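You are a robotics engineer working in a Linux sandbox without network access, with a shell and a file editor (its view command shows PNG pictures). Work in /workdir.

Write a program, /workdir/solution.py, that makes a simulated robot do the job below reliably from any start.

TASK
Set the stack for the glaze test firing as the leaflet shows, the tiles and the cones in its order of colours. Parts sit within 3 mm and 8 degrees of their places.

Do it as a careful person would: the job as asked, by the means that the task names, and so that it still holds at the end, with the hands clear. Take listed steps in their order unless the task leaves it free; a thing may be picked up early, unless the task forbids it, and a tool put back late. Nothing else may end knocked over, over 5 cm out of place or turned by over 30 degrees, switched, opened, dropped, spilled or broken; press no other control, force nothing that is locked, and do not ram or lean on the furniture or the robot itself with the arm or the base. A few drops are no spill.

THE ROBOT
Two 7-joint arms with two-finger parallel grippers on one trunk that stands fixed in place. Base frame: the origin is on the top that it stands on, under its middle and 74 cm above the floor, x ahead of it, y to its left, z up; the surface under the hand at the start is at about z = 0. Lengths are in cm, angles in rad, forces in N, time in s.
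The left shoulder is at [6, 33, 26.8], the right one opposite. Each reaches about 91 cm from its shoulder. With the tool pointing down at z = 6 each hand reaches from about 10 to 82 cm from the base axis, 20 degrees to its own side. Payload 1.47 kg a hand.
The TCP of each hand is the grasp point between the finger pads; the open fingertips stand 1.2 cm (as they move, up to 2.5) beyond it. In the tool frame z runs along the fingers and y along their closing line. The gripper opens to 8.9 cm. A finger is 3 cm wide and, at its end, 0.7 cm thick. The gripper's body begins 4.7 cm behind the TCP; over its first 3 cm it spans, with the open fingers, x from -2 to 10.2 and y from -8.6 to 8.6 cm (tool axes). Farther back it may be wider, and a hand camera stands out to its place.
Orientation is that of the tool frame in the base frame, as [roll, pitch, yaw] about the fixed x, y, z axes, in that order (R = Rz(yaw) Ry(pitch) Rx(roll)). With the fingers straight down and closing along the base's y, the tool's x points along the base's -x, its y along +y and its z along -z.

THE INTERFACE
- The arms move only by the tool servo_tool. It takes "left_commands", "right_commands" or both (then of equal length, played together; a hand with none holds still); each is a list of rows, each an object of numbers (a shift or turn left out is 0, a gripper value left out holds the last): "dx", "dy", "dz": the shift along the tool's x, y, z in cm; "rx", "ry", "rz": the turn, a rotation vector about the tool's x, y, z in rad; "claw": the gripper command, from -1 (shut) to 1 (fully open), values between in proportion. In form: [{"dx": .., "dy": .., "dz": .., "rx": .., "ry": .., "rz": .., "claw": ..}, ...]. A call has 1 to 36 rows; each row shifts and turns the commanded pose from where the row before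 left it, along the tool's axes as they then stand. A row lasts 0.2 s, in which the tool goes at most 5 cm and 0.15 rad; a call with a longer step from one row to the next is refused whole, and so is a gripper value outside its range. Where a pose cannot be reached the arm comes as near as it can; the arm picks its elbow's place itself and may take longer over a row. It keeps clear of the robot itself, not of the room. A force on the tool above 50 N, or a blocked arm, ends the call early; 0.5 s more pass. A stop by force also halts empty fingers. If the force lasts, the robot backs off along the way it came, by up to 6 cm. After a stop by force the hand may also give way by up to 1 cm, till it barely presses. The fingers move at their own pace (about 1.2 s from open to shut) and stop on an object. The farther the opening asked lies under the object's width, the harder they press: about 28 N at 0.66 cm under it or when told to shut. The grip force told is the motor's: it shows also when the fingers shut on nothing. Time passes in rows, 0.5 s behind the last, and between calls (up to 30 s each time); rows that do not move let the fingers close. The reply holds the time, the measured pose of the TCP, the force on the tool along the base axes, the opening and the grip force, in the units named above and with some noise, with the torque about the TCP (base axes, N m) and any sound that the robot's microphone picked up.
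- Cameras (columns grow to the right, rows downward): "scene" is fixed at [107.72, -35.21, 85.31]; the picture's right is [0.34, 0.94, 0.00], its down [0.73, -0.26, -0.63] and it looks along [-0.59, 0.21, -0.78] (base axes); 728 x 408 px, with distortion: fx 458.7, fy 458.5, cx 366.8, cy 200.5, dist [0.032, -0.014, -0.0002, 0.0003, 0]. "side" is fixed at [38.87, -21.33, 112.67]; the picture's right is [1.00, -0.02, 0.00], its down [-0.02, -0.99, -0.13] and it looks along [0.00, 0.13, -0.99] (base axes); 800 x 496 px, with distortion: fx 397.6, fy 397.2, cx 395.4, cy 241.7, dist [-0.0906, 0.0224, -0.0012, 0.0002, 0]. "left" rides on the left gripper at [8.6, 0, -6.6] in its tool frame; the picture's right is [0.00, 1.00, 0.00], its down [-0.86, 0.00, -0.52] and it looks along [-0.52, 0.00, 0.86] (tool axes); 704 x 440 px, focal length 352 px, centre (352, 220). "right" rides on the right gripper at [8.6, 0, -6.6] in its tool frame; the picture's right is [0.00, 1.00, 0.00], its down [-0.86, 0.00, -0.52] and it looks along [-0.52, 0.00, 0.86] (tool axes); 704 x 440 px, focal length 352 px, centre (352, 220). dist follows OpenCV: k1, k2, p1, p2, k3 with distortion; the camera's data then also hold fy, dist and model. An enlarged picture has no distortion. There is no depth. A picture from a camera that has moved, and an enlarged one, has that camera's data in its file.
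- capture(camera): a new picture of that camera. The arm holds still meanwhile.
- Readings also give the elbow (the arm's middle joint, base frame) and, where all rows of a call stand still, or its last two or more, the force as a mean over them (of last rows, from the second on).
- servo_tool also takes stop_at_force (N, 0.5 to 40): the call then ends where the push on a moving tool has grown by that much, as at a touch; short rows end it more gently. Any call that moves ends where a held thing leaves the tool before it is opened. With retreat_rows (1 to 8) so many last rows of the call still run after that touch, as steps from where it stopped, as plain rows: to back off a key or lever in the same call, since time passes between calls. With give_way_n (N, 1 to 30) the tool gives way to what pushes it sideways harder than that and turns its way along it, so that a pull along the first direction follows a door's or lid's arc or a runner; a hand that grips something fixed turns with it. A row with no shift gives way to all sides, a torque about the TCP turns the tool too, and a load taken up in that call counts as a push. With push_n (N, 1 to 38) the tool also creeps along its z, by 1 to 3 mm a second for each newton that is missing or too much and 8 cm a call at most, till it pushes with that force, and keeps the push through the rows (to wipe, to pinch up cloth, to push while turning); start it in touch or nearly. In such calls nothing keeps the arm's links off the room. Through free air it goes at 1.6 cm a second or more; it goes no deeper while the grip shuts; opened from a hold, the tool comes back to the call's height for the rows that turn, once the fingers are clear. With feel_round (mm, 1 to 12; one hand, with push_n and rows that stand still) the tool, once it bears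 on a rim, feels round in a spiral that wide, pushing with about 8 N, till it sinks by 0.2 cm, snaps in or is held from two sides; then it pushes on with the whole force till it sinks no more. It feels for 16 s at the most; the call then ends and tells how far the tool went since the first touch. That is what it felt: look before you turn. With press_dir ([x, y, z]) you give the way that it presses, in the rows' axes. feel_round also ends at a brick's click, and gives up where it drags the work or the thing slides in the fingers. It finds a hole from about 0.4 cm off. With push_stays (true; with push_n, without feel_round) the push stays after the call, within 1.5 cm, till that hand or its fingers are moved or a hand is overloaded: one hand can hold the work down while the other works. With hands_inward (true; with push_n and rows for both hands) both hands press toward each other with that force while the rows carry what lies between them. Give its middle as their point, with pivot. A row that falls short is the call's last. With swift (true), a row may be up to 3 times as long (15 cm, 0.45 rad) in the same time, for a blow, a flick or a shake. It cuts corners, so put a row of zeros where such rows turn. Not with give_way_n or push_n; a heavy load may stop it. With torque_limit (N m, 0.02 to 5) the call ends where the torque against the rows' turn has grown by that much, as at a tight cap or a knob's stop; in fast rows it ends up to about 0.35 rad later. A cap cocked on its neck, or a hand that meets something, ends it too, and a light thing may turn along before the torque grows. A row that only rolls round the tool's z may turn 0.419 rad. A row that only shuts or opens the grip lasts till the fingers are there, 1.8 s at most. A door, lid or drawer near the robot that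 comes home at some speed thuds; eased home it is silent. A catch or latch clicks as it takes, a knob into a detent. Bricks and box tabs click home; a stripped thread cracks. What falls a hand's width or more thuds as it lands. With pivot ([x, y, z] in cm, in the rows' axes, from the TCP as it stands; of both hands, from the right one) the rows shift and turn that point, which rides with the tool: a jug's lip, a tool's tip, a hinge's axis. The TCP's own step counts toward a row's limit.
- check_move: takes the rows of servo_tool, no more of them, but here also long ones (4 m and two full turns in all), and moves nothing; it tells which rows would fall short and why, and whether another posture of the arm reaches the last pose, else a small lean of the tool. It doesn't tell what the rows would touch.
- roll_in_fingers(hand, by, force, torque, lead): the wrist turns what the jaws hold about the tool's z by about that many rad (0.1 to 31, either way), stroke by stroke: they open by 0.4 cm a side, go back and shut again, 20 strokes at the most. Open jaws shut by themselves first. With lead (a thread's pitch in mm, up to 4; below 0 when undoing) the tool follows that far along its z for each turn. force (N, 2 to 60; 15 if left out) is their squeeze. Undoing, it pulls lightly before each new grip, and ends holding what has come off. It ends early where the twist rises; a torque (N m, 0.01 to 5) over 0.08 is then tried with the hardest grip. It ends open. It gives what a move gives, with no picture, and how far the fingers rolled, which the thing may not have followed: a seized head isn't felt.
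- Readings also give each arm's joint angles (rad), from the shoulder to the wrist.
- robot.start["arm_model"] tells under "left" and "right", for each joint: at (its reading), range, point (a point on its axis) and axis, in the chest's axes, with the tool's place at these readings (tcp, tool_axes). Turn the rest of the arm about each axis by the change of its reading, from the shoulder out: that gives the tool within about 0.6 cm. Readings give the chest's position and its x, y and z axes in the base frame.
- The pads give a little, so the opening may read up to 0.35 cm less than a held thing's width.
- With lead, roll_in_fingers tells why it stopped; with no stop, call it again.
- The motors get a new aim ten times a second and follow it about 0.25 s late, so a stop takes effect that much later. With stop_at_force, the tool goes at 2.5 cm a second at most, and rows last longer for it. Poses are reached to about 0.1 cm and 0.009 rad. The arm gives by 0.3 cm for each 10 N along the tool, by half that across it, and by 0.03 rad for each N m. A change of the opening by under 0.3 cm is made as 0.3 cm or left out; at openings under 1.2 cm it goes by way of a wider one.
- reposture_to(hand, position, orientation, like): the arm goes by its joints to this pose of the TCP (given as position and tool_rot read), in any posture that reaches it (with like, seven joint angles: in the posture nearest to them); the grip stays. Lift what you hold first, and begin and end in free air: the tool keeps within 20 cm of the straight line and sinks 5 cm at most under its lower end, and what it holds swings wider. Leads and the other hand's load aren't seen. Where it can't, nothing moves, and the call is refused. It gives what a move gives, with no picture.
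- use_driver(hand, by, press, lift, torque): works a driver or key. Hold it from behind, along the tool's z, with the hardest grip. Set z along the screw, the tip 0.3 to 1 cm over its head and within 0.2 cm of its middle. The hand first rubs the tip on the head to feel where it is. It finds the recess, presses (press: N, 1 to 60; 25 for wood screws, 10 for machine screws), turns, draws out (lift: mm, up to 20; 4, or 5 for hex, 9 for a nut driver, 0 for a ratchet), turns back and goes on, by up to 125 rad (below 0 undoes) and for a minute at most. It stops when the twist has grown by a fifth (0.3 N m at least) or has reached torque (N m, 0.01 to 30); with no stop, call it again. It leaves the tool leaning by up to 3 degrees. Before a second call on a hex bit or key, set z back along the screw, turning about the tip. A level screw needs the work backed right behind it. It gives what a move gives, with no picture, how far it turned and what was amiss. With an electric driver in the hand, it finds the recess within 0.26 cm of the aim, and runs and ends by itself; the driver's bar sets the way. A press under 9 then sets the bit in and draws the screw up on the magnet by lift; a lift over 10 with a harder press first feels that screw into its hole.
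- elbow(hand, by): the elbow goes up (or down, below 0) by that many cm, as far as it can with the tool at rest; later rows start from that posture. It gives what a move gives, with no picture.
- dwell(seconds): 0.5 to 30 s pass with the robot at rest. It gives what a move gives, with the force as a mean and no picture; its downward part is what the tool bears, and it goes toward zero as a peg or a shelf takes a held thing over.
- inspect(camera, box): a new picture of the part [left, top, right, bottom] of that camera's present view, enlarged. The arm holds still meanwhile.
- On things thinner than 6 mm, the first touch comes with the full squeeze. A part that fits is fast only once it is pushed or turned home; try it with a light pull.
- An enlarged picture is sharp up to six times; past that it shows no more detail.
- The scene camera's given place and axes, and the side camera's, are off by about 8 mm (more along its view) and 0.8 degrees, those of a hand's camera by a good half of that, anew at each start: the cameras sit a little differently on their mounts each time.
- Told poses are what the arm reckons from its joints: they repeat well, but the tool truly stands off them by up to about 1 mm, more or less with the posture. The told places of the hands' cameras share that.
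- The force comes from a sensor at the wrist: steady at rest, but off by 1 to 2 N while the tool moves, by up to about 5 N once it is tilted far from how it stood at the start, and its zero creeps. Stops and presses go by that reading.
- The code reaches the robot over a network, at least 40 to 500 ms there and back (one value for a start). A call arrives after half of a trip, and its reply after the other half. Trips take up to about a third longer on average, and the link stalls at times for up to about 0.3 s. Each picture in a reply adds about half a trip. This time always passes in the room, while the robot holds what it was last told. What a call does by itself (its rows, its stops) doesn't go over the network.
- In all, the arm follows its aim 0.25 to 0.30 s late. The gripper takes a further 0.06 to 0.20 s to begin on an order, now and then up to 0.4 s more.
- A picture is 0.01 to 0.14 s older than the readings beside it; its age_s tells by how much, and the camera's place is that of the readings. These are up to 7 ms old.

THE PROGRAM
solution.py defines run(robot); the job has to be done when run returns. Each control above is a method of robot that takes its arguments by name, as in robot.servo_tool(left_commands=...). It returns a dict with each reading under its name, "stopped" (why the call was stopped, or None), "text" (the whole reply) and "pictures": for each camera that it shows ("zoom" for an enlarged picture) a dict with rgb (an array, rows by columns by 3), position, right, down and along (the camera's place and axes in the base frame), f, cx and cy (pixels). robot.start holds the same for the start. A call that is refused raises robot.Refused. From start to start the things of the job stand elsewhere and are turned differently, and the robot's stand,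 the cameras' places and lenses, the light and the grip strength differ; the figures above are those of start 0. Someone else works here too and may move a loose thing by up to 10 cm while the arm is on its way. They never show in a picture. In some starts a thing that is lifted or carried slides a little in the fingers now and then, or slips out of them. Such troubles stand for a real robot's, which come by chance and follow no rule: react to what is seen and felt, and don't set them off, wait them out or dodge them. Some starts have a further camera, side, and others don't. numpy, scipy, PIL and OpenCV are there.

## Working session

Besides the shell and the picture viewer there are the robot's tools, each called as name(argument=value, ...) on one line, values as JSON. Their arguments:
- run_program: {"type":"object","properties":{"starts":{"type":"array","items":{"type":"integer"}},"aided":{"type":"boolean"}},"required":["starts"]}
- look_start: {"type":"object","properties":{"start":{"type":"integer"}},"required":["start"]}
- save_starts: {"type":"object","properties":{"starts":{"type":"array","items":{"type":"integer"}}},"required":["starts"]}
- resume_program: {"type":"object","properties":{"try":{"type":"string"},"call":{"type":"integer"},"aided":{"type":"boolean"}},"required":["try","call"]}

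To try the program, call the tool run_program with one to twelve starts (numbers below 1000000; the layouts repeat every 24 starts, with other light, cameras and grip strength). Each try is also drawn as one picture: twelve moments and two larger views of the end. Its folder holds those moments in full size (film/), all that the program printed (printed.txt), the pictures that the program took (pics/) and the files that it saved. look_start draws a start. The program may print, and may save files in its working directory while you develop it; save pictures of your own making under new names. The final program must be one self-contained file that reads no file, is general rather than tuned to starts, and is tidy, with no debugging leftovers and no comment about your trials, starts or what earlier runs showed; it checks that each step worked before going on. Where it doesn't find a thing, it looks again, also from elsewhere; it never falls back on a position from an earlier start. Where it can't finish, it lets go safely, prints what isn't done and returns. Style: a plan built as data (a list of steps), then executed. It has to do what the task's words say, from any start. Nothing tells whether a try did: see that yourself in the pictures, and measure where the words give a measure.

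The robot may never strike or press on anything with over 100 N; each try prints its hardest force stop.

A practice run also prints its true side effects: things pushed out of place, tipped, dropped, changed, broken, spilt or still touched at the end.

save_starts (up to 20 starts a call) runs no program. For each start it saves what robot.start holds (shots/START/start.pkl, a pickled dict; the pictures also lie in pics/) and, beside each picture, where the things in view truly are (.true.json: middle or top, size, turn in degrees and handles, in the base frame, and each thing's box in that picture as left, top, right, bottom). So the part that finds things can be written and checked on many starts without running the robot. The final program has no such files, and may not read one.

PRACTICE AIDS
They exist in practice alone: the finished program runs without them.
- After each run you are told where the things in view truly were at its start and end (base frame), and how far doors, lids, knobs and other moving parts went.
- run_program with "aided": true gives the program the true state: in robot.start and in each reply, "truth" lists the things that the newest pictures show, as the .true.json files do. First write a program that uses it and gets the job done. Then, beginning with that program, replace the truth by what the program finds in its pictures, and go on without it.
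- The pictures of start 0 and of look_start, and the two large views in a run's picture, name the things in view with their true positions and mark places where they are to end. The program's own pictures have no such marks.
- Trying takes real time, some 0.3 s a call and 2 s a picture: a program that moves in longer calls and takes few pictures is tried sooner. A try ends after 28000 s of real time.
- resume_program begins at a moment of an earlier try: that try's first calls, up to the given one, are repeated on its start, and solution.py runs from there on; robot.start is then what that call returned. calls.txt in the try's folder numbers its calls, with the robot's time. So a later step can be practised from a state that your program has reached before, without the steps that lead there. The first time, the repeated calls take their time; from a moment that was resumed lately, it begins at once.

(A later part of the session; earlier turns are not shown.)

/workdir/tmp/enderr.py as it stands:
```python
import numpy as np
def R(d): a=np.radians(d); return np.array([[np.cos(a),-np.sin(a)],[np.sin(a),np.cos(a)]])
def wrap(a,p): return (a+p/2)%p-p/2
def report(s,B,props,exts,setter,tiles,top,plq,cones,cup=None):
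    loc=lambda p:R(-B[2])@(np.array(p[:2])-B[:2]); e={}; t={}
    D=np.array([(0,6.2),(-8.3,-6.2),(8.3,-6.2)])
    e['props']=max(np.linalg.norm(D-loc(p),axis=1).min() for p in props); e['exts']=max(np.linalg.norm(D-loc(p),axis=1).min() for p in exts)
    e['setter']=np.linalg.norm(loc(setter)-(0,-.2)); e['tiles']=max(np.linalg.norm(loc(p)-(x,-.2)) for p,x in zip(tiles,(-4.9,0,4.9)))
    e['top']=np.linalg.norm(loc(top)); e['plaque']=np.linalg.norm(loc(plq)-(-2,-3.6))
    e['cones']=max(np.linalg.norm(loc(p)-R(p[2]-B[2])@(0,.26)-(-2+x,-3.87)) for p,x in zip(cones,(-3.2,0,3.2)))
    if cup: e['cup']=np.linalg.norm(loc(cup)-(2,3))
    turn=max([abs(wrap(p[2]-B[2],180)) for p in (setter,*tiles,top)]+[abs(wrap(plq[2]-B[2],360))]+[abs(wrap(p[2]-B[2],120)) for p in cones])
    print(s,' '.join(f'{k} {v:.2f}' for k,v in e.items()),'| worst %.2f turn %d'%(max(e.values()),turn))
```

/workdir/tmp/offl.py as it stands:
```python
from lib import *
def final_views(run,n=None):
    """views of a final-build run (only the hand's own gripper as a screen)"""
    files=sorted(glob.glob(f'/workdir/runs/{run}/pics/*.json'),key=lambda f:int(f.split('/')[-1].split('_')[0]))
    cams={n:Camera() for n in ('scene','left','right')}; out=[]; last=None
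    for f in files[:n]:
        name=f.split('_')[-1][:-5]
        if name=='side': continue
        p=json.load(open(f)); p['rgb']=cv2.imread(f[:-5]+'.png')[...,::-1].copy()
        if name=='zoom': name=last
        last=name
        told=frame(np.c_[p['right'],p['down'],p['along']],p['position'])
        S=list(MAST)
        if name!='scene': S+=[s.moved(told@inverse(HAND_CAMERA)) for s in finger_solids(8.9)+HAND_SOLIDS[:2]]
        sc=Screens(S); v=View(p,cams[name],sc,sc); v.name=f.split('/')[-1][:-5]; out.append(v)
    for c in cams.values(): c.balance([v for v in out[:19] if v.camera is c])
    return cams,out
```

run_program(starts=[204,205,206,207,208,209,210,211,212,213,214,215])

```text
start 204: the program ran to its end; ended at 1051 s after 485 calls; force stops 0; side effects: none; picture: runs/038_start204/film.png
truly, at the start (base frame, cm): marked bottom shelf middle [35.2, 0.0, 0.8], turned 89.0 degrees; spigot prop middle [30.7, 38.7, 3.0], turned -128.0 degrees; prop extension middle [14.0, -4.4, 1.4], turned -172.0 degrees; spigot prop middle [19.5, 32.6, 3.0], turned -14.0 degrees; prop extension middle [24.8, 50.4, 1.4], turned 109.0 degrees; spigot prop middle [55.9, 35.0, 3.0], turned 66.0 degrees; prop extension middle [22.4, 9.0, 1.4], turned -84.0 degrees; slotted tile setter middle [19.6, 16.5, 1.0], turned -178.0 degrees; blue trial tile middle [42.9, 23.6, 3.6], turned -83.0 degrees; green trial tile middle [43.6, 17.9, 3.6], turned -83.0 degrees; red trial tile middle [42.2, 29.4, 3.6], turned -83.0 degrees; thin top shelf middle [36.9, -25.3, 3.3], turned -100.0 degrees; cone plaque middle [26.3, -51.6, 0.8], turned -176.0 degrees; yellow witness cone middle [12.0, -40.7, 3.0], turned 111.0 degrees; pink witness cone middle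 [10.7, -11.6, 3.0], turned -151.0 degrees; grey witness cone middle [21.7, -12.8, 3.0], turned 6.0 degrees
truly, at the end (base frame, cm): marked bottom shelf middle [35.2, 0.0, 0.8], turned 89.0 degrees; spigot prop middle [41.5, 8.3, 4.6], turned -102.0 degrees; prop extension middle [41.2, -8.3, 8.0], turned -147.0 degrees; spigot prop middle [29.0, 0.2, 4.6], turned 30.0 degrees; prop extension middle [41.5, 8.3, 8.0], turned 122.0 degrees; spigot prop middle [41.2, -8.3, 4.6], turned -25.0 degrees; prop extension middle [29.0, 0.3, 8.0], turned -85.0 degrees; slotted tile setter middle [35.4, 0.0, 2.6], turned -91.0 degrees; blue trial tile middle [35.3, -4.9, 5.2], turned -91.0 degrees; green trial tile middle [35.5, 0.0, 5.2], turned -91.0 degrees; red trial tile middle [35.5, 4.9, 5.2], turned -92.0 degrees; thin top shelf middle [35.2, 0.0, 9.9], turned -91.0 degrees; cone plaque middle [38.8, -1.9, 11.1], turned 89.0 degrees; yellow witness cone middle [38.8, -5.0, 13.9], turned 89.0 degrees; pink witness cone middle [38.8, -1.9, 13.9], turned 90.0 degrees; grey witness cone middle [38.9, 1.2, 13.9], turned 90.0 degrees
The stack is set as the leaflet shows it.

start 205: the program ran to its end; ended at 919 s after 508 calls; force stops 0; side effects: none; picture: runs/038_start205/film.png
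truly, at the start (base frame, cm): marked bottom shelf middle [45.9, 3.8, 0.8], turned 90.0 degrees; spigot prop middle [55.7, -18.6, 3.0], turned 21.0 degrees; prop extension middle [21.3, 6.0, 1.4], turned 44.0 degrees; spigot prop middle [29.9, -18.1, 3.0], turned -158.0 degrees; prop extension middle [3.8, -7.6, 1.4], turned -103.0 degrees; spigot prop middle [13.1, -10.6, 3.0], turned 24.0 degrees; prop extension middle [19.9, -4.0, 1.4], turned -162.0 degrees; slotted tile setter middle [30.0, 11.7, 1.0], turned 77.0 degrees; blue trial tile middle [15.1, 16.3, 3.6], turned 0.0 degrees; green trial tile middle [20.9, 16.3, 3.6], turned 0.0 degrees; red trial tile middle [9.3, 16.3, 3.6], turned 0.0 degrees; thin top shelf middle [68.0, 5.7, 3.3], turned -6.0 degrees; cone plaque middle [42.2, -14.0, 0.8], turned 9.0 degrees; yellow witness cone middle [66.4, -25.2, 3.0], turned 68.0 degrees; pink witness cone middle [63.3, -19.9, 3.0], turned 81.0 degrees; grey witness cone middle [84.0, 3.5, 3.0], turned 14.0 degrees
truly, at the end (base frame, cm): marked bottom shelf middle [45.9, 3.8, 0.8], turned 90.0 degrees; spigot prop middle [52.2, -4.5, 4.6], turned 52.0 degrees; prop extension middle [39.8, 3.7, 8.0], turned 15.0 degrees; spigot prop middle [39.8, 3.8, 4.6], turned -109.0 degrees; prop extension middle [52.0, 12.1, 8.0], turned -163.0 degrees; spigot prop middle [52.0, 12.1, 4.6], turned 54.0 degrees; prop extension middle [52.1, -4.5, 8.0], turned 153.0 degrees; slotted tile setter middle [46.0, 3.9, 2.6], turned 90.0 degrees; blue trial tile middle [46.0, -1.1, 5.2], turned 90.0 degrees; green trial tile middle [46.0, 3.9, 5.2], turned 90.0 degrees; red trial tile middle [46.0, 8.8, 5.2], turned 90.0 degrees; thin top shelf middle [45.9, 3.8, 9.9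], turned 90.0 degrees; cone plaque middle [49.4, 1.7, 11.1], turned 91.0 degrees; yellow witness cone middle [49.5, -1.5, 13.9], turned 91.0 degrees; pink witness cone middle [49.5, 1.7, 13.9], turned 91.0 degrees; grey witness cone middle [49.8, 5.1, 13.9], turned -30.0 degrees
red tile: no way to set the red tile down.
The stack is set as the leaflet shows it.

start 206: the program ran to its end; ended at 1070 s after 463 calls; force stops 0; side effects: none; picture: runs/038_start206/film.png
truly, at the start (base frame, cm): marked bottom shelf middle [57.7, -7.7, 0.8], turned -77.0 degrees; spigot prop middle [41.4, -11.3, 3.0], turned 109.0 degrees; prop extension middle [51.5, 15.6, 1.4], turned -152.0 degrees; spigot prop middle [30.1, 6.2, 3.0], turned 90.0 degrees; prop extension middle [35.2, 22.1, 1.4], turned -67.0 degrees; spigot prop middle [21.3, -9.7, 3.0], turned -119.0 degrees; prop extension middle [26.9, -0.6, 1.4], turned 74.0 degrees; slotted tile setter middle [19.7, 22.7, 1.0], turned 106.0 degrees; blue trial tile middle [35.5, 14.5, 3.6], turned 0.0 degrees; green trial tile middle [41.3, 14.5, 3.6], turned 0.0 degrees; red trial tile middle [29.7, 14.5, 3.6], turned 0.0 degrees; thin top shelf middle [88.9, 7.9, 3.3], turned -5.0 degrees; cone plaque middle [61.3, 16.0, 0.8], turned 143.0 degrees; yellow witness cone middle [86.1, -19.4, 3.0], turned 56.0 degrees; pink witness cone middle [71.3, -21.2, 3.0], turned -90.0 degrees; grey witness cone middle [72.3, 5.4, 3.0], turned -118.0 degrees
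truly, at the end (base frame, cm): marked bottom shelf middle [57.7, -7.7, 0.8], turned -77.0 degrees; spigot prop middle [63.7, -6.5, 4.6], turned 122.0 degrees; prop extension middle [63.8, -6.5, 8.0], turned -169.0 degrees; spigot prop middle [49.9, -0.9, 4.6], turned 73.0 degrees; prop extension middle [53.6, -17.1, 8.0], turned -55.0 degrees; spigot prop middle [53.5, -17.2, 4.6], turned -122.0 degrees; prop extension middle [50.0, -0.9, 8.0], turned 42.0 degrees; slotted tile setter middle [57.5, -7.8, 2.6], turned -78.0 degrees; blue trial tile middle [56.5, -3.0, 5.2], turned -78.0 degrees; green trial tile middle [57.5, -7.8, 5.2], turned -78.0 degrees; red trial tile middle [58.6, -12.6, 5.2], turned -77.0 degrees; thin top shelf middle [57.8, -7.7, 9.9], turned -78.0 degrees; cone plaque middle [53.8, -6.5, 11.1], turned -78.0 degrees; yellow witness cone middle [52.7, -3.3, 13.9], turned 41.0 degrees; pink witness cone middle [53.8, -6.5, 13.9], turned -77.0 degrees; grey witness cone middle [54.1, -10.0, 13.9], turned 163.0 degrees
The stack is set as the leaflet shows it.

start 207: the program ran to its end; ended at 847 s after 446 calls; force stops 0; side effects: none; picture: runs/038_start207/film.png
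truly, at the start (base frame, cm): marked bottom shelf middle [33.8, 1.4, 0.8], turned 178.0 degrees; spigot prop middle [24.1, 16.0, 3.0], turned 129.0 degrees; prop extension middle [32.8, 48.7, 1.4], turned -155.0 degrees; spigot prop middle [30.7, 29.8, 3.0], turned 96.0 degrees; prop extension middle [15.5, 9.1, 1.4], turned -113.0 degrees; spigot prop middle [23.8, 31.0, 3.0], turned 85.0 degrees; prop extension middle [56.0, 19.7, 1.4], turned -158.0 degrees; slotted tile setter middle [37.6, 25.9, 1.0], turned -84.0 degrees; blue trial tile middle [45.7, 22.4, 3.6], turned -95.0 degrees; green trial tile middle [45.2, 16.6, 3.6], turned -95.0 degrees; red trial tile middle [46.2, 28.1, 3.6], turned -95.0 degrees; thin top shelf middle [35.4, -22.5, 3.3], turned -93.0 degrees; cone plaque middle [5.9, -14.3, 0.8], turned 128.0 degrees; yellow witness cone middle [16.1, -39.1, 3.0], turned 69.0 degrees; pink witness cone middle [18.1, -24.5, 3.0], turned -123.0 degrees; grey witness cone middle [24.4, -46.4, 3.0], turned -92.0 degrees
truly, at the end (base frame, cm): marked bottom shelf middle [33.8, 1.4, 0.8], turned 178.0 degrees; spigot prop middle [33.6, -4.7, 4.6], turned 68.0 degrees; spigot prop middle [42.3, 7.4, 4.6], turned 79.0 degrees; prop extension middle [33.6, -4.7, 8.0], turned -145.0 degrees; spigot prop middle [25.7, 7.8, 4.6], turned 113.0 degrees; prop extension middle [42.4, 7.4, 8.0], turned -160.0 degrees; slotted tile setter middle [33.8, 1.6, 2.6], turned -2.0 degrees; blue trial tile middle [38.7, 1.5, 5.2], turned 178.0 degrees; green trial tile middle [33.8, 1.6, 5.2], turned 178.0 degrees; red trial tile middle [28.9, 1.7, 5.2], turned 178.0 degrees; thin top shelf middle [33.9, 1.3, 9.9], turned -1.0 degrees; cone plaque middle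 [35.9, 4.9, 11.1], turned 178.0 degrees; yellow witness cone middle [38.8, 5.2, 13.9], turned 58.0 degrees; pink witness cone middle [35.9, 4.8, 13.9], turned 178.0 degrees; grey witness cone middle [32.8, 5.4, 13.9], turned -62.0 degrees; trial cup middle [31.9, -1.6, 13.0], turned -42.0 degrees
The stack is set as the leaflet shows it.

start 208: the program ran to its end; ended at 806 s after 438 calls; force stops 0; side effects: none; picture: runs/038_start208/film.png
truly, at the start (base frame, cm): marked bottom shelf middle [60.8, -0.6, 0.8], turned 1.0 degrees; spigot prop middle [40.5, -9.7, 3.0], turned -176.0 degrees; prop extension middle [55.5, -13.9, 1.4], turned 100.0 degrees; spigot prop middle [25.6, -15.2, 3.0], turned 11.0 degrees; prop extension middle [50.1, -19.9, 1.4], turned -56.0 degrees; spigot prop middle [20.6, 3.2, 3.0], turned -139.0 degrees; prop extension middle [42.6, -17.0, 1.4], turned -126.0 degrees; slotted tile setter middle [40.6, -3.3, 1.0], turned 1.0 degrees; blue trial tile middle [40.0, 13.6, 3.6], turned 2.0 degrees; green trial tile middle [45.8, 13.8, 3.6], turned 2.0 degrees; red trial tile middle [34.2, 13.3, 3.6], turned 2.0 degrees; thin top shelf middle [88.0, 4.8, 3.3], turned 1.0 degrees; cone plaque middle [65.3, 12.5, 0.8], turned 6.0 degrees; yellow witness cone middle [76.3, -20.4, 3.0], turned -41.0 degrees; pink witness cone middle [89.1, -16.9, 3.0], turned 52.0 degrees; grey witness cone middle [56.5, -20.7, 3.0], turned 91.0 degrees
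truly, at the end (base frame, cm): marked bottom shelf middle [60.8, -0.6, 0.8], turned 1.0 degrees; spigot prop middle [60.8, 5.7, 4.6], turned -145.0 degrees; prop extension middle [60.8, 5.7, 8.0], turned 132.0 degrees; spigot prop middle [52.7, -6.8, 4.6], turned 57.0 degrees; prop extension middle [52.8, -6.8, 8.0], turned -55.0 degrees; spigot prop middle [69.3, -6.5, 4.6], turned 147.0 degrees; prop extension middle [69.3, -6.5, 8.0], turned -140.0 degrees; slotted tile setter middle [60.8, -0.7, 2.6], turned 1.0 degrees; blue trial tile middle [56.0, -0.8, 5.2], turned 1.0 degrees; green trial tile middle [60.8, -0.7, 5.2], turned 1.0 degrees; red trial tile middle [65.8, -0.6, 5.2], turned 0.0 degrees; thin top shelf middle [60.9, -0.5, 9.9], turned 1.0 degrees; cone plaque middle [58.9, -4.1, 11.1], turned 0.0 degrees; yellow witness cone middle [55.6, -4.2, 13.9], turned -1.0 degrees; pink witness cone middle [58.6, -4.5, 13.9], turned 120.0 degrees; grey witness cone middle [61.8, -4.5, 13.9], turned 119.0 degrees
The stack is set as the leaflet shows it.

start 209: the program ran to its end; ended at 799 s after 430 calls; force stops 0; side effects: none; picture: runs/038_start209/film.png
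truly, at the start (base frame, cm): marked bottom shelf middle [34.2, -3.4, 0.8], turned -175.0 degrees; spigot prop middle [15.6, -14.0, 3.0], turned -15.0 degrees; prop extension middle [51.3, 35.6, 1.4], turned 160.0 degrees; spigot prop middle [20.1, 19.7, 3.0], turned -105.0 degrees; prop extension middle [19.4, 11.5, 1.4], turned -112.0 degrees; spigot prop middle [26.6, 40.5, 3.0], turned -160.0 degrees; prop extension middle [31.3, 29.8, 1.4], turned 91.0 degrees; slotted tile setter middle [38.1, 20.3, 1.0], turned -77.0 degrees; blue trial tile middle [46.3, 17.9, 3.6], turned -86.0 degrees; green trial tile middle [46.7, 12.1, 3.6], turned -86.0 degrees; red trial tile middle [45.9, 23.7, 3.6], turned -86.0 degrees; thin top shelf middle [37.5, -31.5, 3.3], turned -90.0 degrees; cone plaque middle [32.8, -52.3, 0.8], turned -156.0 degrees; yellow witness cone middle [4.8, -17.1, 3.0], turned 105.0 degrees; pink witness cone middle [32.7, -16.6, 3.0], turned 106.0 degrees; grey witness cone middle [22.4, -21.5, 3.0], turned -174.0 degrees
truly, at the end (base frame, cm): marked bottom shelf middle [34.2, -3.4, 0.8], turned -175.0 degrees; spigot prop middle [34.8, -9.5, 4.6], turned -10.0 degrees; prop extension middle [25.4, 2.1, 8.0], turned 121.0 degrees; spigot prop middle [41.8, 3.5, 4.6], turned -55.0 degrees; prop extension middle [34.7, -9.5, 8.0], turned 163.0 degrees; spigot prop middle [25.4, 2.1, 4.6], turned -124.0 degrees; prop extension middle [41.8, 3.5, 8.0], turned 66.0 degrees; slotted tile setter middle [34.1, -3.2, 2.6], turned 5.0 degrees; blue trial tile middle [39.0, -2.8, 5.2], turned -175.0 degrees; green trial tile middle [34.1, -3.2, 5.2], turned -175.0 degrees; red trial tile middle [29.2, -3.6, 5.2], turned -175.0 degrees; thin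 top shelf middle [34.1, -3.3, 9.9], turned -174.0 degrees; cone plaque middle [35.8, 0.4, 11.1], turned -175.0 degrees; yellow witness cone middle [39.2, 1.2, 13.9], turned -55.0 degrees; pink witness cone middle [35.7, 0.4, 13.9], turned -175.0 degrees; grey witness cone middle [32.6, 0.1, 13.9], turned -174.0 degrees
cup: the cup is not where it was.
The stack is set as the leaflet shows it.

start 210: the program ran to its end; ended at 969 s after 536 calls; force stops 0; side effects: none; picture: runs/038_start210/film.png
truly, at the start (base frame, cm): marked bottom shelf middle [52.8, 4.2, 0.8], turned 4.0 degrees; spigot prop middle [34.8, -19.4, 3.0], turned 56.0 degrees; prop extension middle [9.3, 9.8, 1.4], turned -153.0 degrees; spigot prop middle [7.7, -8.4, 3.0], turned -153.0 degrees; prop extension middle [19.1, -4.0, 1.4], turned -46.0 degrees; spigot prop middle [25.2, 25.1, 3.0], turned 56.0 degrees; prop extension middle [16.1, -16.9, 1.4], turned 13.0 degrees; slotted tile setter middle [26.0, 4.7, 1.0], turned 18.0 degrees; blue trial tile middle [26.4, 13.6, 3.6], turned -7.0 degrees; green trial tile middle [32.2, 12.8, 3.6], turned -7.0 degrees; red trial tile middle [20.7, 14.3, 3.6], turned -7.0 degrees; thin top shelf middle [77.5, 9.1, 3.3], turned -4.0 degrees; cone plaque middle [67.6, -18.8, 0.8], turned -46.0 degrees; yellow witness cone middle [71.5, -30.0, 3.0], turned -175.0 degrees; pink witness cone middle [88.4, -14.0, 3.0], turned 161.0 degrees; grey witness cone middle [72.6, -7.5, 3.0], turned 35.0 degrees
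truly, at the end (base frame, cm): marked bottom shelf middle [52.8, 4.2, 0.8], turned 4.0 degrees; spigot prop middle [45.0, -2.6, 4.6], turned 75.0 degrees; prop extension middle [61.6, -1.3, 8.0], turned 79.0 degrees; spigot prop middle [61.6, -1.3, 4.6], turned 46.0 degrees; prop extension middle [52.5, 10.2, 8.0], turned -102.0 degrees; spigot prop middle [52.4, 10.3, 4.6], turned 15.0 degrees; prop extension middle [45.0, -2.6, 8.0], turned 34.0 degrees; slotted tile setter middle [52.9, 4.0, 2.6], turned 4.0 degrees; blue trial tile middle [48.1, 3.7, 5.2], turned 3.0 degrees; green trial tile middle [53.0, 4.0, 5.2], turned 4.0 degrees; red trial tile middle [57.8, 4.3, 5.2], turned 4.0 degrees; thin top shelf middle [53.0, 4.2, 9.9], turned 5.0 degrees; cone plaque middle [51.3, 0.4, 11.1], turned 5.0 degrees; yellow witness cone middle [48.4, -0.2, 13.9], turned -115.0 degrees; pink witness cone middle [51.5, 0.0, 13.9], turned -115.0 degrees; grey witness cone middle [54.5, 0.7, 13.9], turned 5.0 degrees
The stack is set as the leaflet shows it.

start 211: the program ran to its end; ended at 901 s after 474 calls; force stops 0; side effects: none; picture: runs/038_start211/film.png
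truly, at the start (base frame, cm): marked bottom shelf middle [49.2, 7.3, 0.8], turned 0.0 degrees; spigot prop middle [30.9, 0.6, 3.0], turned 104.0 degrees; prop extension middle [17.1, -2.8, 1.4], turned -8.0 degrees; spigot prop middle [22.3, 31.7, 3.0], turned -6.0 degrees; prop extension middle [2.7, -11.4, 1.4], turned 179.0 degrees; spigot prop middle [17.5, -8.0, 3.0], turned 79.0 degrees; prop extension middle [28.2, 22.9, 1.4], turned 76.0 degrees; slotted tile setter middle [17.0, 5.5, 1.0], turned 162.0 degrees; blue trial tile middle [24.5, 15.3, 3.6], turned -1.0 degrees; green trial tile middle [30.3, 15.2, 3.6], turned -1.0 degrees; red trial tile middle [18.7, 15.5, 3.6], turned -1.0 degrees; thin top shelf middle [79.1, 7.1, 3.3], turned -17.0 degrees; cone plaque middle [64.4, -25.0, 0.8], turned -57.0 degrees; yellow witness cone middle [64.6, -3.8, 3.0], turned -92.0 degrees; pink witness cone middle [53.3, -19.1, 3.0], turned -173.0 degrees; grey witness cone middle [68.8, -12.8, 3.0], turned 81.0 degrees
truly, at the end (base frame, cm): marked bottom shelf middle [49.2, 7.3, 0.8], turned 0.0 degrees; spigot prop middle [49.3, 13.4, 4.6], turned 7.0 degrees; prop extension middle [41.0, 1.1, 8.0], turned -52.0 degrees; spigot prop middle [57.5, 1.0, 4.6], turned -21.0 degrees; prop extension middle [57.6, 1.1, 8.0], turned 29.0 degrees; spigot prop middle [41.0, 1.0, 4.6], turned 154.0 degrees; prop extension middle [49.3, 13.4, 8.0], turned 61.0 degrees; slotted tile setter middle [49.2, 7.1, 2.6], turned 180.0 degrees; blue trial tile middle [44.2, 7.1, 5.2], turned 0.0 degrees; green trial tile middle [49.1, 7.1, 5.2], turned 0.0 degrees; red trial tile middle [54.0, 7.1, 5.2], turned -1.0 degrees; thin top shelf middle [49.3, 7.3, 9.9], turned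 180.0 degrees; cone plaque middle [47.3, 3.6, 11.1], turned 1.0 degrees; yellow witness cone middle [44.2, 3.2, 13.9], turned -119.0 degrees; pink witness cone middle [47.4, 3.2, 13.9], turned -119.0 degrees; grey witness cone middle [50.2, 3.2, 13.9], turned 121.0 degrees
The stack is set as the leaflet shows it.

start 212: the program ran to its end; ended at 795 s after 434 calls; force stops 0; side effects: none; picture: runs/038_start212/film.png
truly, at the start (base frame, cm): marked bottom shelf middle [30.4, 9.1, 0.8], turned -92.0 degrees; spigot prop middle [14.2, -0.2, 3.0], turned -168.0 degrees; prop extension middle [39.2, 48.8, 1.4], turned 17.0 degrees; spigot prop middle [46.2, 2.2, 3.0], turned -50.0 degrees; prop extension middle [43.9, 32.6, 1.4], turned 0.0 degrees; spigot prop middle [13.4, 43.0, 3.0], turned 40.0 degrees; prop extension middle [17.2, 30.8, 1.4], turned -172.0 degrees; slotted tile setter middle [26.3, 49.3, 1.0], turned -61.0 degrees; blue trial tile middle [36.7, 33.5, 3.6], turned -85.0 degrees; green trial tile middle [37.2, 27.7, 3.6], turned -85.0 degrees; red trial tile middle [36.2, 39.2, 3.6], turned -85.0 degrees; thin top shelf middle [38.6, -22.4, 3.3], turned -87.0 degrees; cone plaque middle [37.7, -38.2, 0.8], turned 161.0 degrees; yellow witness cone middle [22.9, -43.4, 3.0], turned 117.0 degrees; pink witness cone middle [32.3, -4.9, 3.0], turned 13.0 degrees; grey witness cone middle [18.2, -23.4, 3.0], turned 96.0 degrees
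truly, at the end (base frame, cm): marked bottom shelf middle [30.4, 9.1, 0.8], turned -92.0 degrees; spigot prop middle [24.7, 17.6, 4.6], turned 129.0 degrees; prop extension middle [24.0, 1.0, 8.0], turned -60.0 degrees; spigot prop middle [36.6, 8.8, 4.6], turned -37.0 degrees; prop extension middle [36.6, 8.8, 8.0], turned -23.0 degrees; prop extension middle [24.7, 17.7, 8.0], turned -160.0 degrees; slotted tile setter middle [30.2, 9.1, 2.6], turned -92.0 degrees; blue trial tile middle [30.3, 14.0, 5.2], turned -92.0 degrees; green trial tile middle [30.2, 9.1, 5.2], turned -92.0 degrees; red trial tile middle [29.9, 4.2, 5.2], turned -92.0 degrees; thin top shelf middle [30.4, 9.1, 9.9], turned -93.0 degrees; cone plaque middle [26.9, 11.1, 11.1], turned -92.0 degrees; yellow witness cone middle [26.6, 14.1, 13.9], turned 149.0 degrees; pink witness cone middle [26.4, 11.3, 13.9], turned 28.0 degrees; grey witness cone middle [26.4, 7.8, 13.9], turned 148.0 degrees; trial cup middle [33.3, 6.9, 13.0], turned -176.0 degrees
pink cone: the left arm does not get there.
The stack is set as the leaflet shows it.

start 213: the program ran to its end; ended at 989 s after 486 calls; force stops 0; side effects: none; picture: runs/038_start213/film.png
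truly, at the start (base frame, cm): marked bottom shelf middle [40.0, 0.5, 0.8], turned 0.0 degrees; spigot prop middle [39.5, -14.4, 3.0], turned 48.0 degrees; prop extension middle [14.8, -4.1, 1.4], turned 153.0 degrees; spigot prop middle [30.5, -25.0, 3.0], turned 52.0 degrees; prop extension middle [-3.9, -11.1, 1.4], turned 76.0 degrees; spigot prop middle [24.8, -0.7, 3.0], turned 13.0 degrees; prop extension middle [4.2, -8.4, 1.4], turned 138.0 degrees; slotted tile setter middle [2.3, -19.8, 1.0], turned 8.0 degrees; blue trial tile middle [14.2, 10.9, 3.6], turned 8.0 degrees; green trial tile middle [20.0, 11.7, 3.6], turned 8.0 degrees; red trial tile middle [8.5, 10.0, 3.6], turned 8.0 degrees; thin top shelf middle [67.8, 7.6, 3.3], turned -17.0 degrees; cone plaque middle [47.1, -27.2, 0.8], turned -75.0 degrees; yellow witness cone middle [34.9, -12.1, 3.0], turned -2.0 degrees; pink witness cone middle [49.7, 15.5, 3.0], turned 80.0 degrees; grey witness cone middle [82.6, 5.0, 3.0], turned -16.0 degrees
truly, at the end (base frame, cm): marked bottom shelf middle [40.0, 0.5, 0.8], turned 0.0 degrees; spigot prop middle [31.7, -5.7, 4.6], turned 70.0 degrees; prop extension middle [40.0, 6.8, 8.0], turned 108.0 degrees; spigot prop middle [48.2, -5.7, 4.6], turned 82.0 degrees; prop extension middle [48.2, -5.7, 8.0], turned -59.0 degrees; spigot prop middle [40.0, 6.8, 4.6], turned -21.0 degrees; prop extension middle [31.7, -5.7, 8.0], turned 78.0 degrees; slotted tile setter middle [40.1, 0.3, 2.6], turned -180.0 degrees; blue trial tile middle [35.2, 0.4, 5.2], turned 0.0 degrees; green trial tile middle [40.0, 0.3, 5.2], turned 1.0 degrees; red trial tile middle [45.0, 0.3, 5.2], turned 0.0 degrees; thin top shelf middle [40.0, 0.5, 9.9], turned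 0.0 degrees; cone plaque middle [38.0, -3.0, 11.1], turned 0.0 degrees; yellow witness cone middle [34.8, -3.0, 13.9], turned 1.0 degrees; pink witness cone middle [37.8, -3.4, 13.9], turned 121.0 degrees; grey witness cone middle [41.2, -3.0, 13.9], turned 1.0 degrees
The stack is set as the leaflet shows it.

start 214: the program ran to its end; ended at 785 s after 421 calls; force stops 0; side effects: none; picture: runs/038_start214/film.png
truly, at the start (base frame, cm): marked bottom shelf middle [34.6, 9.4, 0.8], turned -93.0 degrees; spigot prop middle [20.9, 13.4, 3.0], turned 1.0 degrees; prop extension middle [16.2, 38.2, 1.4], turned 178.0 degrees; spigot prop middle [27.9, 32.5, 3.0], turned -149.0 degrees; prop extension middle [20.2, 22.3, 1.4], turned -74.0 degrees; spigot prop middle [33.2, 51.3, 3.0], turned 147.0 degrees; prop extension middle [41.1, 48.6, 1.4], turned 81.0 degrees; slotted tile setter middle [36.4, 33.0, 1.0], turned -110.0 degrees; blue trial tile middle [48.6, 32.5, 3.6], turned -92.0 degrees; green trial tile middle [48.4, 26.7, 3.6], turned -92.0 degrees; red trial tile middle [48.8, 38.3, 3.6], turned -92.0 degrees; thin top shelf middle [38.2, -16.6, 3.3], turned -105.0 degrees; cone plaque middle [46.9, -31.2, 0.8], turned 60.0 degrees; yellow witness cone middle [9.6, -20.2, 3.0], turned -45.0 degrees; pink witness cone middle [22.5, -1.0, 3.0], turned -84.0 degrees; grey witness cone middle [15.5, -9.2, 3.0], turned -54.0 degrees
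truly, at the end (base frame, cm): marked bottom shelf middle [34.6, 9.4, 0.8], turned -93.0 degrees; spigot prop middle [40.8, 9.1, 4.6], turned -26.0 degrees; spigot prop middle [29.0, 18.0, 4.6], turned -138.0 degrees; prop extension middle [40.8, 9.1, 8.0], turned 13.0 degrees; spigot prop middle [28.1, 1.5, 4.6], turned 85.0 degrees; prop extension middle [28.1, 1.5, 8.0], turned 18.0 degrees; slotted tile setter middle [34.5, 9.5, 2.6], turned -93.0 degrees; blue trial tile middle [34.8, 14.3, 5.2], turned -93.0 degrees; green trial tile middle [34.5, 9.5, 5.2], turned -93.0 degrees; red trial tile middle [34.3, 4.5, 5.2], turned -93.0 degrees; thin top shelf middle [34.6, 9.4, 9.9], turned -93.0 degrees; cone plaque middle [31.2, 11.6, 11.1], turned -93.0 degrees; yellow witness cone middle [31.3, 14.9, 13.9], turned -93.0 degrees; pink witness cone middle [30.7, 11.4, 13.9], turned 146.0 degrees; grey witness cone middle [30.9, 8.4, 13.9], turned -93.0 degrees; trial cup middle [37.4, 7.3, 13.0], turned 166.0 degrees
The stack is set as the leaflet shows it.

start 215: the program ran to its end; ended at 875 s after 474 calls; force stops 0; side effects: none; picture: runs/038_start215/film.png
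truly, at the start (base frame, cm): marked bottom shelf middle [37.2, -21.0, 0.8], turned -46.0 degrees; spigot prop middle [19.0, -26.7, 3.0], turned 70.0 degrees; prop extension middle [9.1, -6.8, 1.4], turned -41.0 degrees; spigot prop middle [2.8, 12.5, 3.0], turned 108.0 degrees; prop extension middle [2.0, -12.0, 1.4], turned -118.0 degrees; spigot prop middle [15.6, -15.9, 3.0], turned -58.0 degrees; prop extension middle [29.8, 18.7, 1.4], turned 156.0 degrees; slotted tile setter middle [19.1, -6.4, 1.0], turned -42.0 degrees; blue trial tile middle [22.8, 0.9, 3.6], turned -57.0 degrees; green trial tile middle [25.9, -4.0, 3.6], turned -57.0 degrees; red trial tile middle [19.7, 5.8, 3.6], turned -57.0 degrees; thin top shelf middle [60.6, -35.3, 3.3], turned -43.0 degrees; cone plaque middle [72.1, -48.0, 0.8], turned 36.0 degrees; yellow witness cone middle [40.7, -39.6, 3.0], turned -75.0 degrees; pink witness cone middle [33.1, -34.7, 3.0], turned -46.0 degrees; grey witness cone middle [42.3, -55.7, 3.0], turned 29.0 degrees
truly, at the end (base frame, cm): marked bottom shelf middle [37.2, -21.0, 0.8], turned -46.0 degrees; spigot prop middle [41.7, -16.6, 4.6], turned -20.0 degrees; spigot prop middle [38.6, -31.2, 4.6], turned -163.0 degrees; prop extension middle [27.1, -19.4, 8.0], turned -149.0 degrees; spigot prop middle [27.0, -19.4, 4.6], turned -73.0 degrees; prop extension middle [38.6, -31.1, 8.0], turned 110.0 degrees; slotted tile setter middle [37.1, -21.2, 2.6], turned -46.0 degrees; blue trial tile middle [33.7, -17.6, 5.2], turned -45.0 degrees; green trial tile middle [37.2, -21.2, 5.2], turned 134.0 degrees; red trial tile middle [40.5, -24.6, 5.2], turned -46.0 degrees; thin top shelf middle [37.3, -21.0, 9.9], turned -46.0 degrees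; cone plaque middle [33.3, -22.1, 11.1], turned -45.0 degrees; yellow witness cone middle [31.0, -19.8, 13.9], turned -45.0 degrees; pink witness cone middle [33.1, -22.5, 13.9], turned -165.0 degrees; grey witness cone middle [35.0, -24.5, 13.9], turned 75.0 degrees; trial cup middle [40.8, -20.4, 13.0], turned 136.0 degrees
The stack is set as the leaflet shows it.
```

```bash
cd /workdir && cat > tmp/end38.py <<'EOF'
from enderr import *
report(204,(35.2,0,89),[(41.5,8.3),(29,.2),(41.2,-8.3)],[(41.2,-8.3),(41.5,8.3),(29,.3)],(35.4,0,-91),[(35.3,-4.9,-91),(35.5,0,-91),(35.5,4.9,-92)],(35.2,0,-91),(38.8,-1.9,89),[(38.8,-5,89),(38.8,-1.9,90),(38.9,1.2,90)])
report(205,(45.9,3.8,90),[(52.2,-4.5),(39.8,3.8),(52,12.1)],[(39.8,3.7),(52,12.1),(52.1,-4.5)],(46,3.9,90),[(46,-1.1,90),(46,3.9,90),(46,8.8,90)],(45.9,3.8,90),(49.4,1.7,91),[(49.5,-1.5,91),(49.5,1.7,91),(49.8,5.1,-30)])
report(206,(57.7,-7.7,-77),[(63.7,-6.5),(49.9,-.9),(53.5,-17.2)],[(63.8,-6.5),(53.6,-17.1),(50,-.9)],(57.5,-7.8,-78),[(56.5,-3,-78),(57.5,-7.8,-78),(58.6,-12.6,-77)],(57.8,-7.7,-78),(53.8,-6.5,-78),[(52.7,-3.3,41),(53.8,-6.5,-77),(54.1,-10,163)])
report(207,(33.8,1.4,178),[(33.6,-4.7),(42.3,7.4),(25.7,7.8)],[(33.6,-4.7),(42.4,7.4)],(33.8,1.6,-2),[(38.7,1.5,178),(33.8,1.6,178),(28.9,1.7,178)],(33.9,1.3,-1),(35.9,4.9,178),[(38.8,5.2,58),(35.9,4.8,178),(32.8,5.4,-62)],(31.9,-1.6))
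report(208,(60.8,-.6,1),[(60.8,5.7),(52.7,-6.8),(69.3,-6.5)],[(60.8,5.7),(52.8,-6.8),(69.3,-6.5)],(60.8,-.7,1),[(56,-.8,1),(60.8,-.7,1),(65.8,-.6,0)],(60.9,-.5,1),(58.9,-4.1,0),[(55.6,-4.2,-1),(58.6,-4.5,120),(61.8,-4.5,119)])
report(209,(34.2,-3.4,-175),[(34.8,-9.5),(41.8,3.5),(25.4,2.1)],[(25.4,2.1),(34.7,-9.5),(41.8,3.5)],(34.1,-3.2,5),[(39,-2.8,-175),(34.1,-3.2,-175),(29.2,-3.6,-175)],(34.1,-3.3,-174),(35.8,.4,-175),[(39.2,1.2,-55),(35.7,.4,-175),(32.6,.1,-174)])
report(210,(52.8,4.2,4),[(45,-2.6),(61.6,-1.3),(52.4,10.3)],[(61.6,-1.3),(52.5,10.2),(45,-2.6)],(52.9,4,4),[(48.1,3.7,3),(53,4,4),(57.8,4.3,4)],(53,4.2,5),(51.3,.4,5),[(48.4,-.2,-115),(51.5,0,-115),(54.5,.7,5)])
report(211,(49.2,7.3,0),[(49.3,13.4),(57.5,1),(41,1)],[(41,1.1),(57.6,1.1),(49.3,13.4)],(49.2,7.1,180),[(44.2,7.1,0),(49.1,7.1,0),(54,7.1,-1)],(49.3,7.3,180),(47.3,3.6,1),[(44.2,3.2,-119),(47.4,3.2,-119),(50.2,3.2,121)])
report(212,(30.4,9.1,-92),[(24.7,17.6),(36.6,8.8)],[(24,1),(36.6,8.8),(24.7,17.7)],(30.2,9.1,-92),[(30.3,14,-92),(30.2,9.1,-92),(29.9,4.2,-92)],(30.4,9.1,-93),(26.9,11.1,-92),[(26.6,14.1,149),(26.4,11.3,28),(26.4,7.8,148)],(33.3,6.9))
report(213,(40,.5,0),[(31.7,-5.7),(48.2,-5.7),(40,6.8)],[(40,6.8),(48.2,-5.7),(31.7,-5.7)],(40.1,.3,-180),[(35.2,.4,0),(40,.3,1),(45,.3,0)],(40,.5,0),(38,-3,0),[(34.8,-3,1),(37.8,-3.4,121),(41.2,-3,1)])
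report(214,(34.6,9.4,-93),[(40.8,9.1),(29,18),(28.1,1.5)],[(40.8,9.1),(28.1,1.5)],(34.5,9.5,-93),[(34.8,14.3,-93),(34.5,9.5,-93),(34.3,4.5,-93)],(34.6,9.4,-93),(31.2,11.6,-93),[(31.3,14.9,-93),(30.7,11.4,146),(30.9,8.4,-93)],(37.4,7.3))
report(215,(37.2,-21,-46),[(41.7,-16.6),(38.6,-31.2),(27,-19.4)],[(27.1,-19.4),(38.6,-31.1)],(37.1,-21.2,-46),[(33.7,-17.6,-45),(37.2,-21.2,134),(40.5,-24.6,-46)],(37.3,-21,-46),(33.3,-22.1,-45),[(31,-19.8,-45),(33.1,-22.5,-165),(35,-24.5,75)],(40.8,-20.4))
EOF
cd tmp && python end38.py; timeout 300 python endm.py 038 2>&1 | grep -v "^\["; timeout 200 python lowm.py 038_start207 038_start212 038_start214 038_start215
python - <<'EOF'
import cv2,glob,numpy as np
ims=[]
for s in range(204,216):
    f=sorted(glob.glob(f'/workdir/runs/038_start{s}/film/*.png'))[-1]; im=cv2.resize(cv2.imread(f),(560,314)); cv2.putText(im,str(s),(5,22),0,.7,(0,0,255),2); ims.append(im)
cv2.imwrite('b.png',np.vstack([np.hstack(ims[i:i+3]) for i in range(0,12,3)]))
EOF
cd .. ; cmp solution.py tmp/final_v3.py && echo same; grep -l "slipped" runs/03[678]_*/printed.txt | xargs grep -c "has slipped"
```

```text
204 props 0.12 exts 0.19 setter 0.00 tiles 0.10 top 0.00 plaque 0.17 cones 0.27 | worst 0.27 turn 1
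205 props 0.10 exts 0.14 setter 0.14 tiles 0.14 top 0.00 plaque 0.14 cones 0.16 | worst 0.16 turn 1
206 props 0.20 exts 0.23 setter 0.06 tiles 0.10 top 0.10 plaque 0.08 cones 0.11 | worst 0.23 turn 2
207 props 0.10 exts 0.13 setter 0.01 tiles 0.07 top 0.14 plaque 0.04 cones 0.17 cup 0.22 | worst 0.22 turn 1
208 props 0.18 exts 0.24 setter 0.10 tiles 0.15 top 0.14 plaque 0.14 cones 0.14 | worst 0.24 turn 2
209 props 0.13 exts 0.13 setter 0.08 tiles 0.10 top 0.14 plaque 0.09 cones 0.18 | worst 0.18 turn 1
210 props 0.14 exts 0.23 setter 0.09 tiles 0.19 top 0.20 plaque 0.25 cones 0.29 | worst 0.29 turn 1
211 props 0.14 exts 0.14 setter 0.00 tiles 0.10 top 0.10 plaque 0.14 cones 0.11 | worst 0.14 turn 1
212 props 0.21 exts 0.22 setter 0.01 tiles 0.13 top 0.00 plaque 0.13 cones 0.18 cup 0.10 | worst 0.22 turn 1
213 props 0.10 exts 0.10 setter 0.10 tiles 0.14 top 0.00 plaque 0.10 cones 0.11 | worst 0.14 turn 1
214 props 0.16 exts 0.14 setter 0.13 tiles 0.16 top 0.00 plaque 0.09 cones 0.12 cup 0.11 | worst 0.16 turn 1
215 props 0.12 exts 0.20 setter 0.08 tiles 0.16 top 0.10 plaque 0.09 cones 0.04 cup 0.07 | worst 0.20 turn 1
038_start204 cal0.93 bs0.84/620 top  (+0.03,-0.01) 0.03 +0.1d s0.97 | plaq (+0.14,-0.03) 0.14 +0.3d s0.86 | yell (+0.19,-0.11) 0.22 -0.1d s0.82 | pink (+0.11,-0.03) 0.12 -0.0d s0.86 | grey (+0.06,-0.08) 0.10 -0.3d s0.81 | cup (-0.05,+0.09) 0.10 -0.0d s0.96
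038_start205 cal0.94 bs0.91/701 top  (-0.07,+0.02) 0.07 +0.1d s0.98 | plaq (-0.09,+0.06) 0.11 +0.6d s0.84 | yell (-0.13,+0.04) 0.13 +1.5d s0.83 | pink (-0.18,-0.01) 0.18 +0.7d s0.80 | grey (-0.16,+0.05) 0.16 +0.5d s0.85 | cup (-0.04,+0.08) 0.09 -0.0d s0.91
038_start206 cal0.95 bs0.92/514 top  (-0.01,+0.12) 0.12 -0.2d s0.98 | plaq (-0.02,+0.09) 0.09 -0.1d s0.86 | yell (-0.04,+0.07) 0.08 -1.0d s0.77 | pink (-0.09,+0.06) 0.11 -0.4d s0.82 | grey (+0.04,+0.03) 0.05 +0.1d s0.88 | cup (-0.05,+0.04) 0.06 -0.0d s0.96
038_start207 cal0.88 bs0.87/727 top  (-0.06,+0.06) 0.08 +0.1d s0.98 | plaq (+0.02,+0.06) 0.06 -0.5d s0.91 | yell (+0.07,+0.08) 0.11 -0.5d s0.82 | pink (+0.02,+0.15) 0.16 -0.4d s0.84 | grey (+0.11,-0.02) 0.12 -0.3d s0.84 | cup (-0.15,+0.01) 0.15 +0.0d s0.93
038_start208 cal0.95 bs0.96/581 top  (+0.04,+0.04) 0.06 -0.1d s0.98 | plaq (+0.01,+0.06) 0.06 -0.8d s0.91 | yell (-0.05,+0.11) 0.12 -1.2d s0.88 | pink (-0.01,+0.10) 0.10 -1.0d s0.80 | grey (-0.02,+0.03) 0.03 -1.4d s0.80 | cup (+0.08,-0.06) 0.10 +0.0d s0.96
038_start209 cal0.94 bs0.95/500 top  (+0.05,-0.05) 0.07 +0.2d s0.99 | plaq (+0.01,-0.03) 0.03 +0.1d s0.94 | yell (-0.04,-0.08) 0.09 +0.6d s0.87 | pink (+0.06,-0.03) 0.06 +1.0d s0.82 | grey (+0.03,-0.00) 0.03 +0.9d s0.82 | cup (+0.01,-0.16) 0.16 +0.0d s0.92
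038_start210 cal0.94 bs0.93/713 top  (+0.11,-0.04) 0.12 +0.3d s0.95 | plaq (+0.15,-0.09) 0.18 +0.5d s0.83 | yell (+0.14,-0.03) 0.15 +0.6d s0.84 | pink (+0.08,-0.08) 0.11 +1.4d s0.83 | grey (+0.15,-0.04) 0.15 +0.9d s0.82 | cup (+0.12,+0.03) 0.13 -0.0d s0.95
038_start211 cal0.95 bs0.91/469 top  (+0.12,+0.01) 0.12 -0.1d s0.98 | plaq (+0.05,-0.02) 0.05 +0.7d s0.82 | yell (+0.00,-0.03) 0.03 +1.0d s0.84 | pink (-0.02,-0.06) 0.07 +0.8d s0.82 | grey (-0.04,-0.06) 0.07 +0.2d s0.78 | cup (-0.00,-0.07) 0.07 +0.0d s0.97
038_start212 cal0.95 bs0.77/645 top  (+0.00,+0.00) 0.00 -0.4d s0.96 | plaq (+0.06,-0.01) 0.07 +0.6d s0.94 | yell (+0.07,-0.02) 0.07 +1.2d s0.81 | pink (+0.17,-0.07) 0.19 +0.3d s0.81 | grey (+0.06,+0.01) 0.06 -0.2d s0.83 | cup (+0.04,-0.02) 0.05 -0.0d s0.95
038_start213 cal0.94 bs0.80/561 top  (+0.01,+0.03) 0.03 +0.2d s0.97 | plaq (+0.03,+0.13) 0.13 +0.6d s0.93 | yell (+0.09,+0.16) 0.18 +1.3d s0.83 | pink (+0.08,+0.09) 0.12 +0.8d s0.75 | grey (+0.01,+0.13) 0.13 +0.8d s0.82 | cup (-0.02,-0.03) 0.04 -0.0d s0.94
038_start214 cal0.95 bs0.84/660 top  (-0.03,-0.01) 0.03 +0.0d s0.96 | plaq (+0.03,+0.12) 0.13 -0.7d s0.91 | yell (-0.02,+0.11) 0.11 -1.1d s0.81 | pink (+0.06,+0.11) 0.13 -1.1d s0.79 | grey (+0.03,+0.08) 0.08 +0.1d s0.76 | cup (-0.01,-0.05) 0.06 -0.0d s0.90
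038_start215 cal0.95 bs0.92/560 top  (+0.01,+0.02) 0.03 -0.3d s0.98 | plaq (+0.01,-0.01) 0.02 +0.2d s0.92 | yell (+0.02,-0.01) 0.02 -0.1d s0.80 | pink (-0.07,-0.05) 0.08 +0.3d s0.80 | grey (-0.06,-0.05) 0.08 +0.0d s0.74 | cup (+0.05,-0.00) 0.05 -0.0d s0.95
038_start207 5 bs0.96 sett 0.02 s0.73 | blue 0.08 s0.85 | gree 0.04 s0.82 | red  0.05 s0.81 | prop 0.06 s0.87 | prop 0.06 s0.75 | prop 0.04 s0.77 | exte 0.10 s0.83 | exte 0.10 s0.85 | exte 0.10 s0.89
038_start212 no view
038_start214 4 bs0.87 sett 0.08 s0.75 | blue 0.05 s0.72 | gree 0.10 s0.72 | red  0.10 s0.73 | prop 0.09 s0.57 | prop 0.11 s0.60 | prop 0.10 s0.63 | exte 0.07 s0.94 | exte 0.10 s0.93 | exte 0.15 s0.93
038_start215 4 bs0.92 sett 0.04 s0.61 | blue 0.02 s0.78 | gree 0.09 s0.84 | red  0.03 s0.86 | prop 0.06 s0.73 | prop 0.05 s0.51 | prop 0.04 s0.65 | exte 0.03 s0.92 | exte 0.08 s0.85 | exte 0.09 s0.94
same
runs/036_start180/printed.txt:1
runs/037_start197/printed.txt:2
runs/037_start203/printed.txt:1
```

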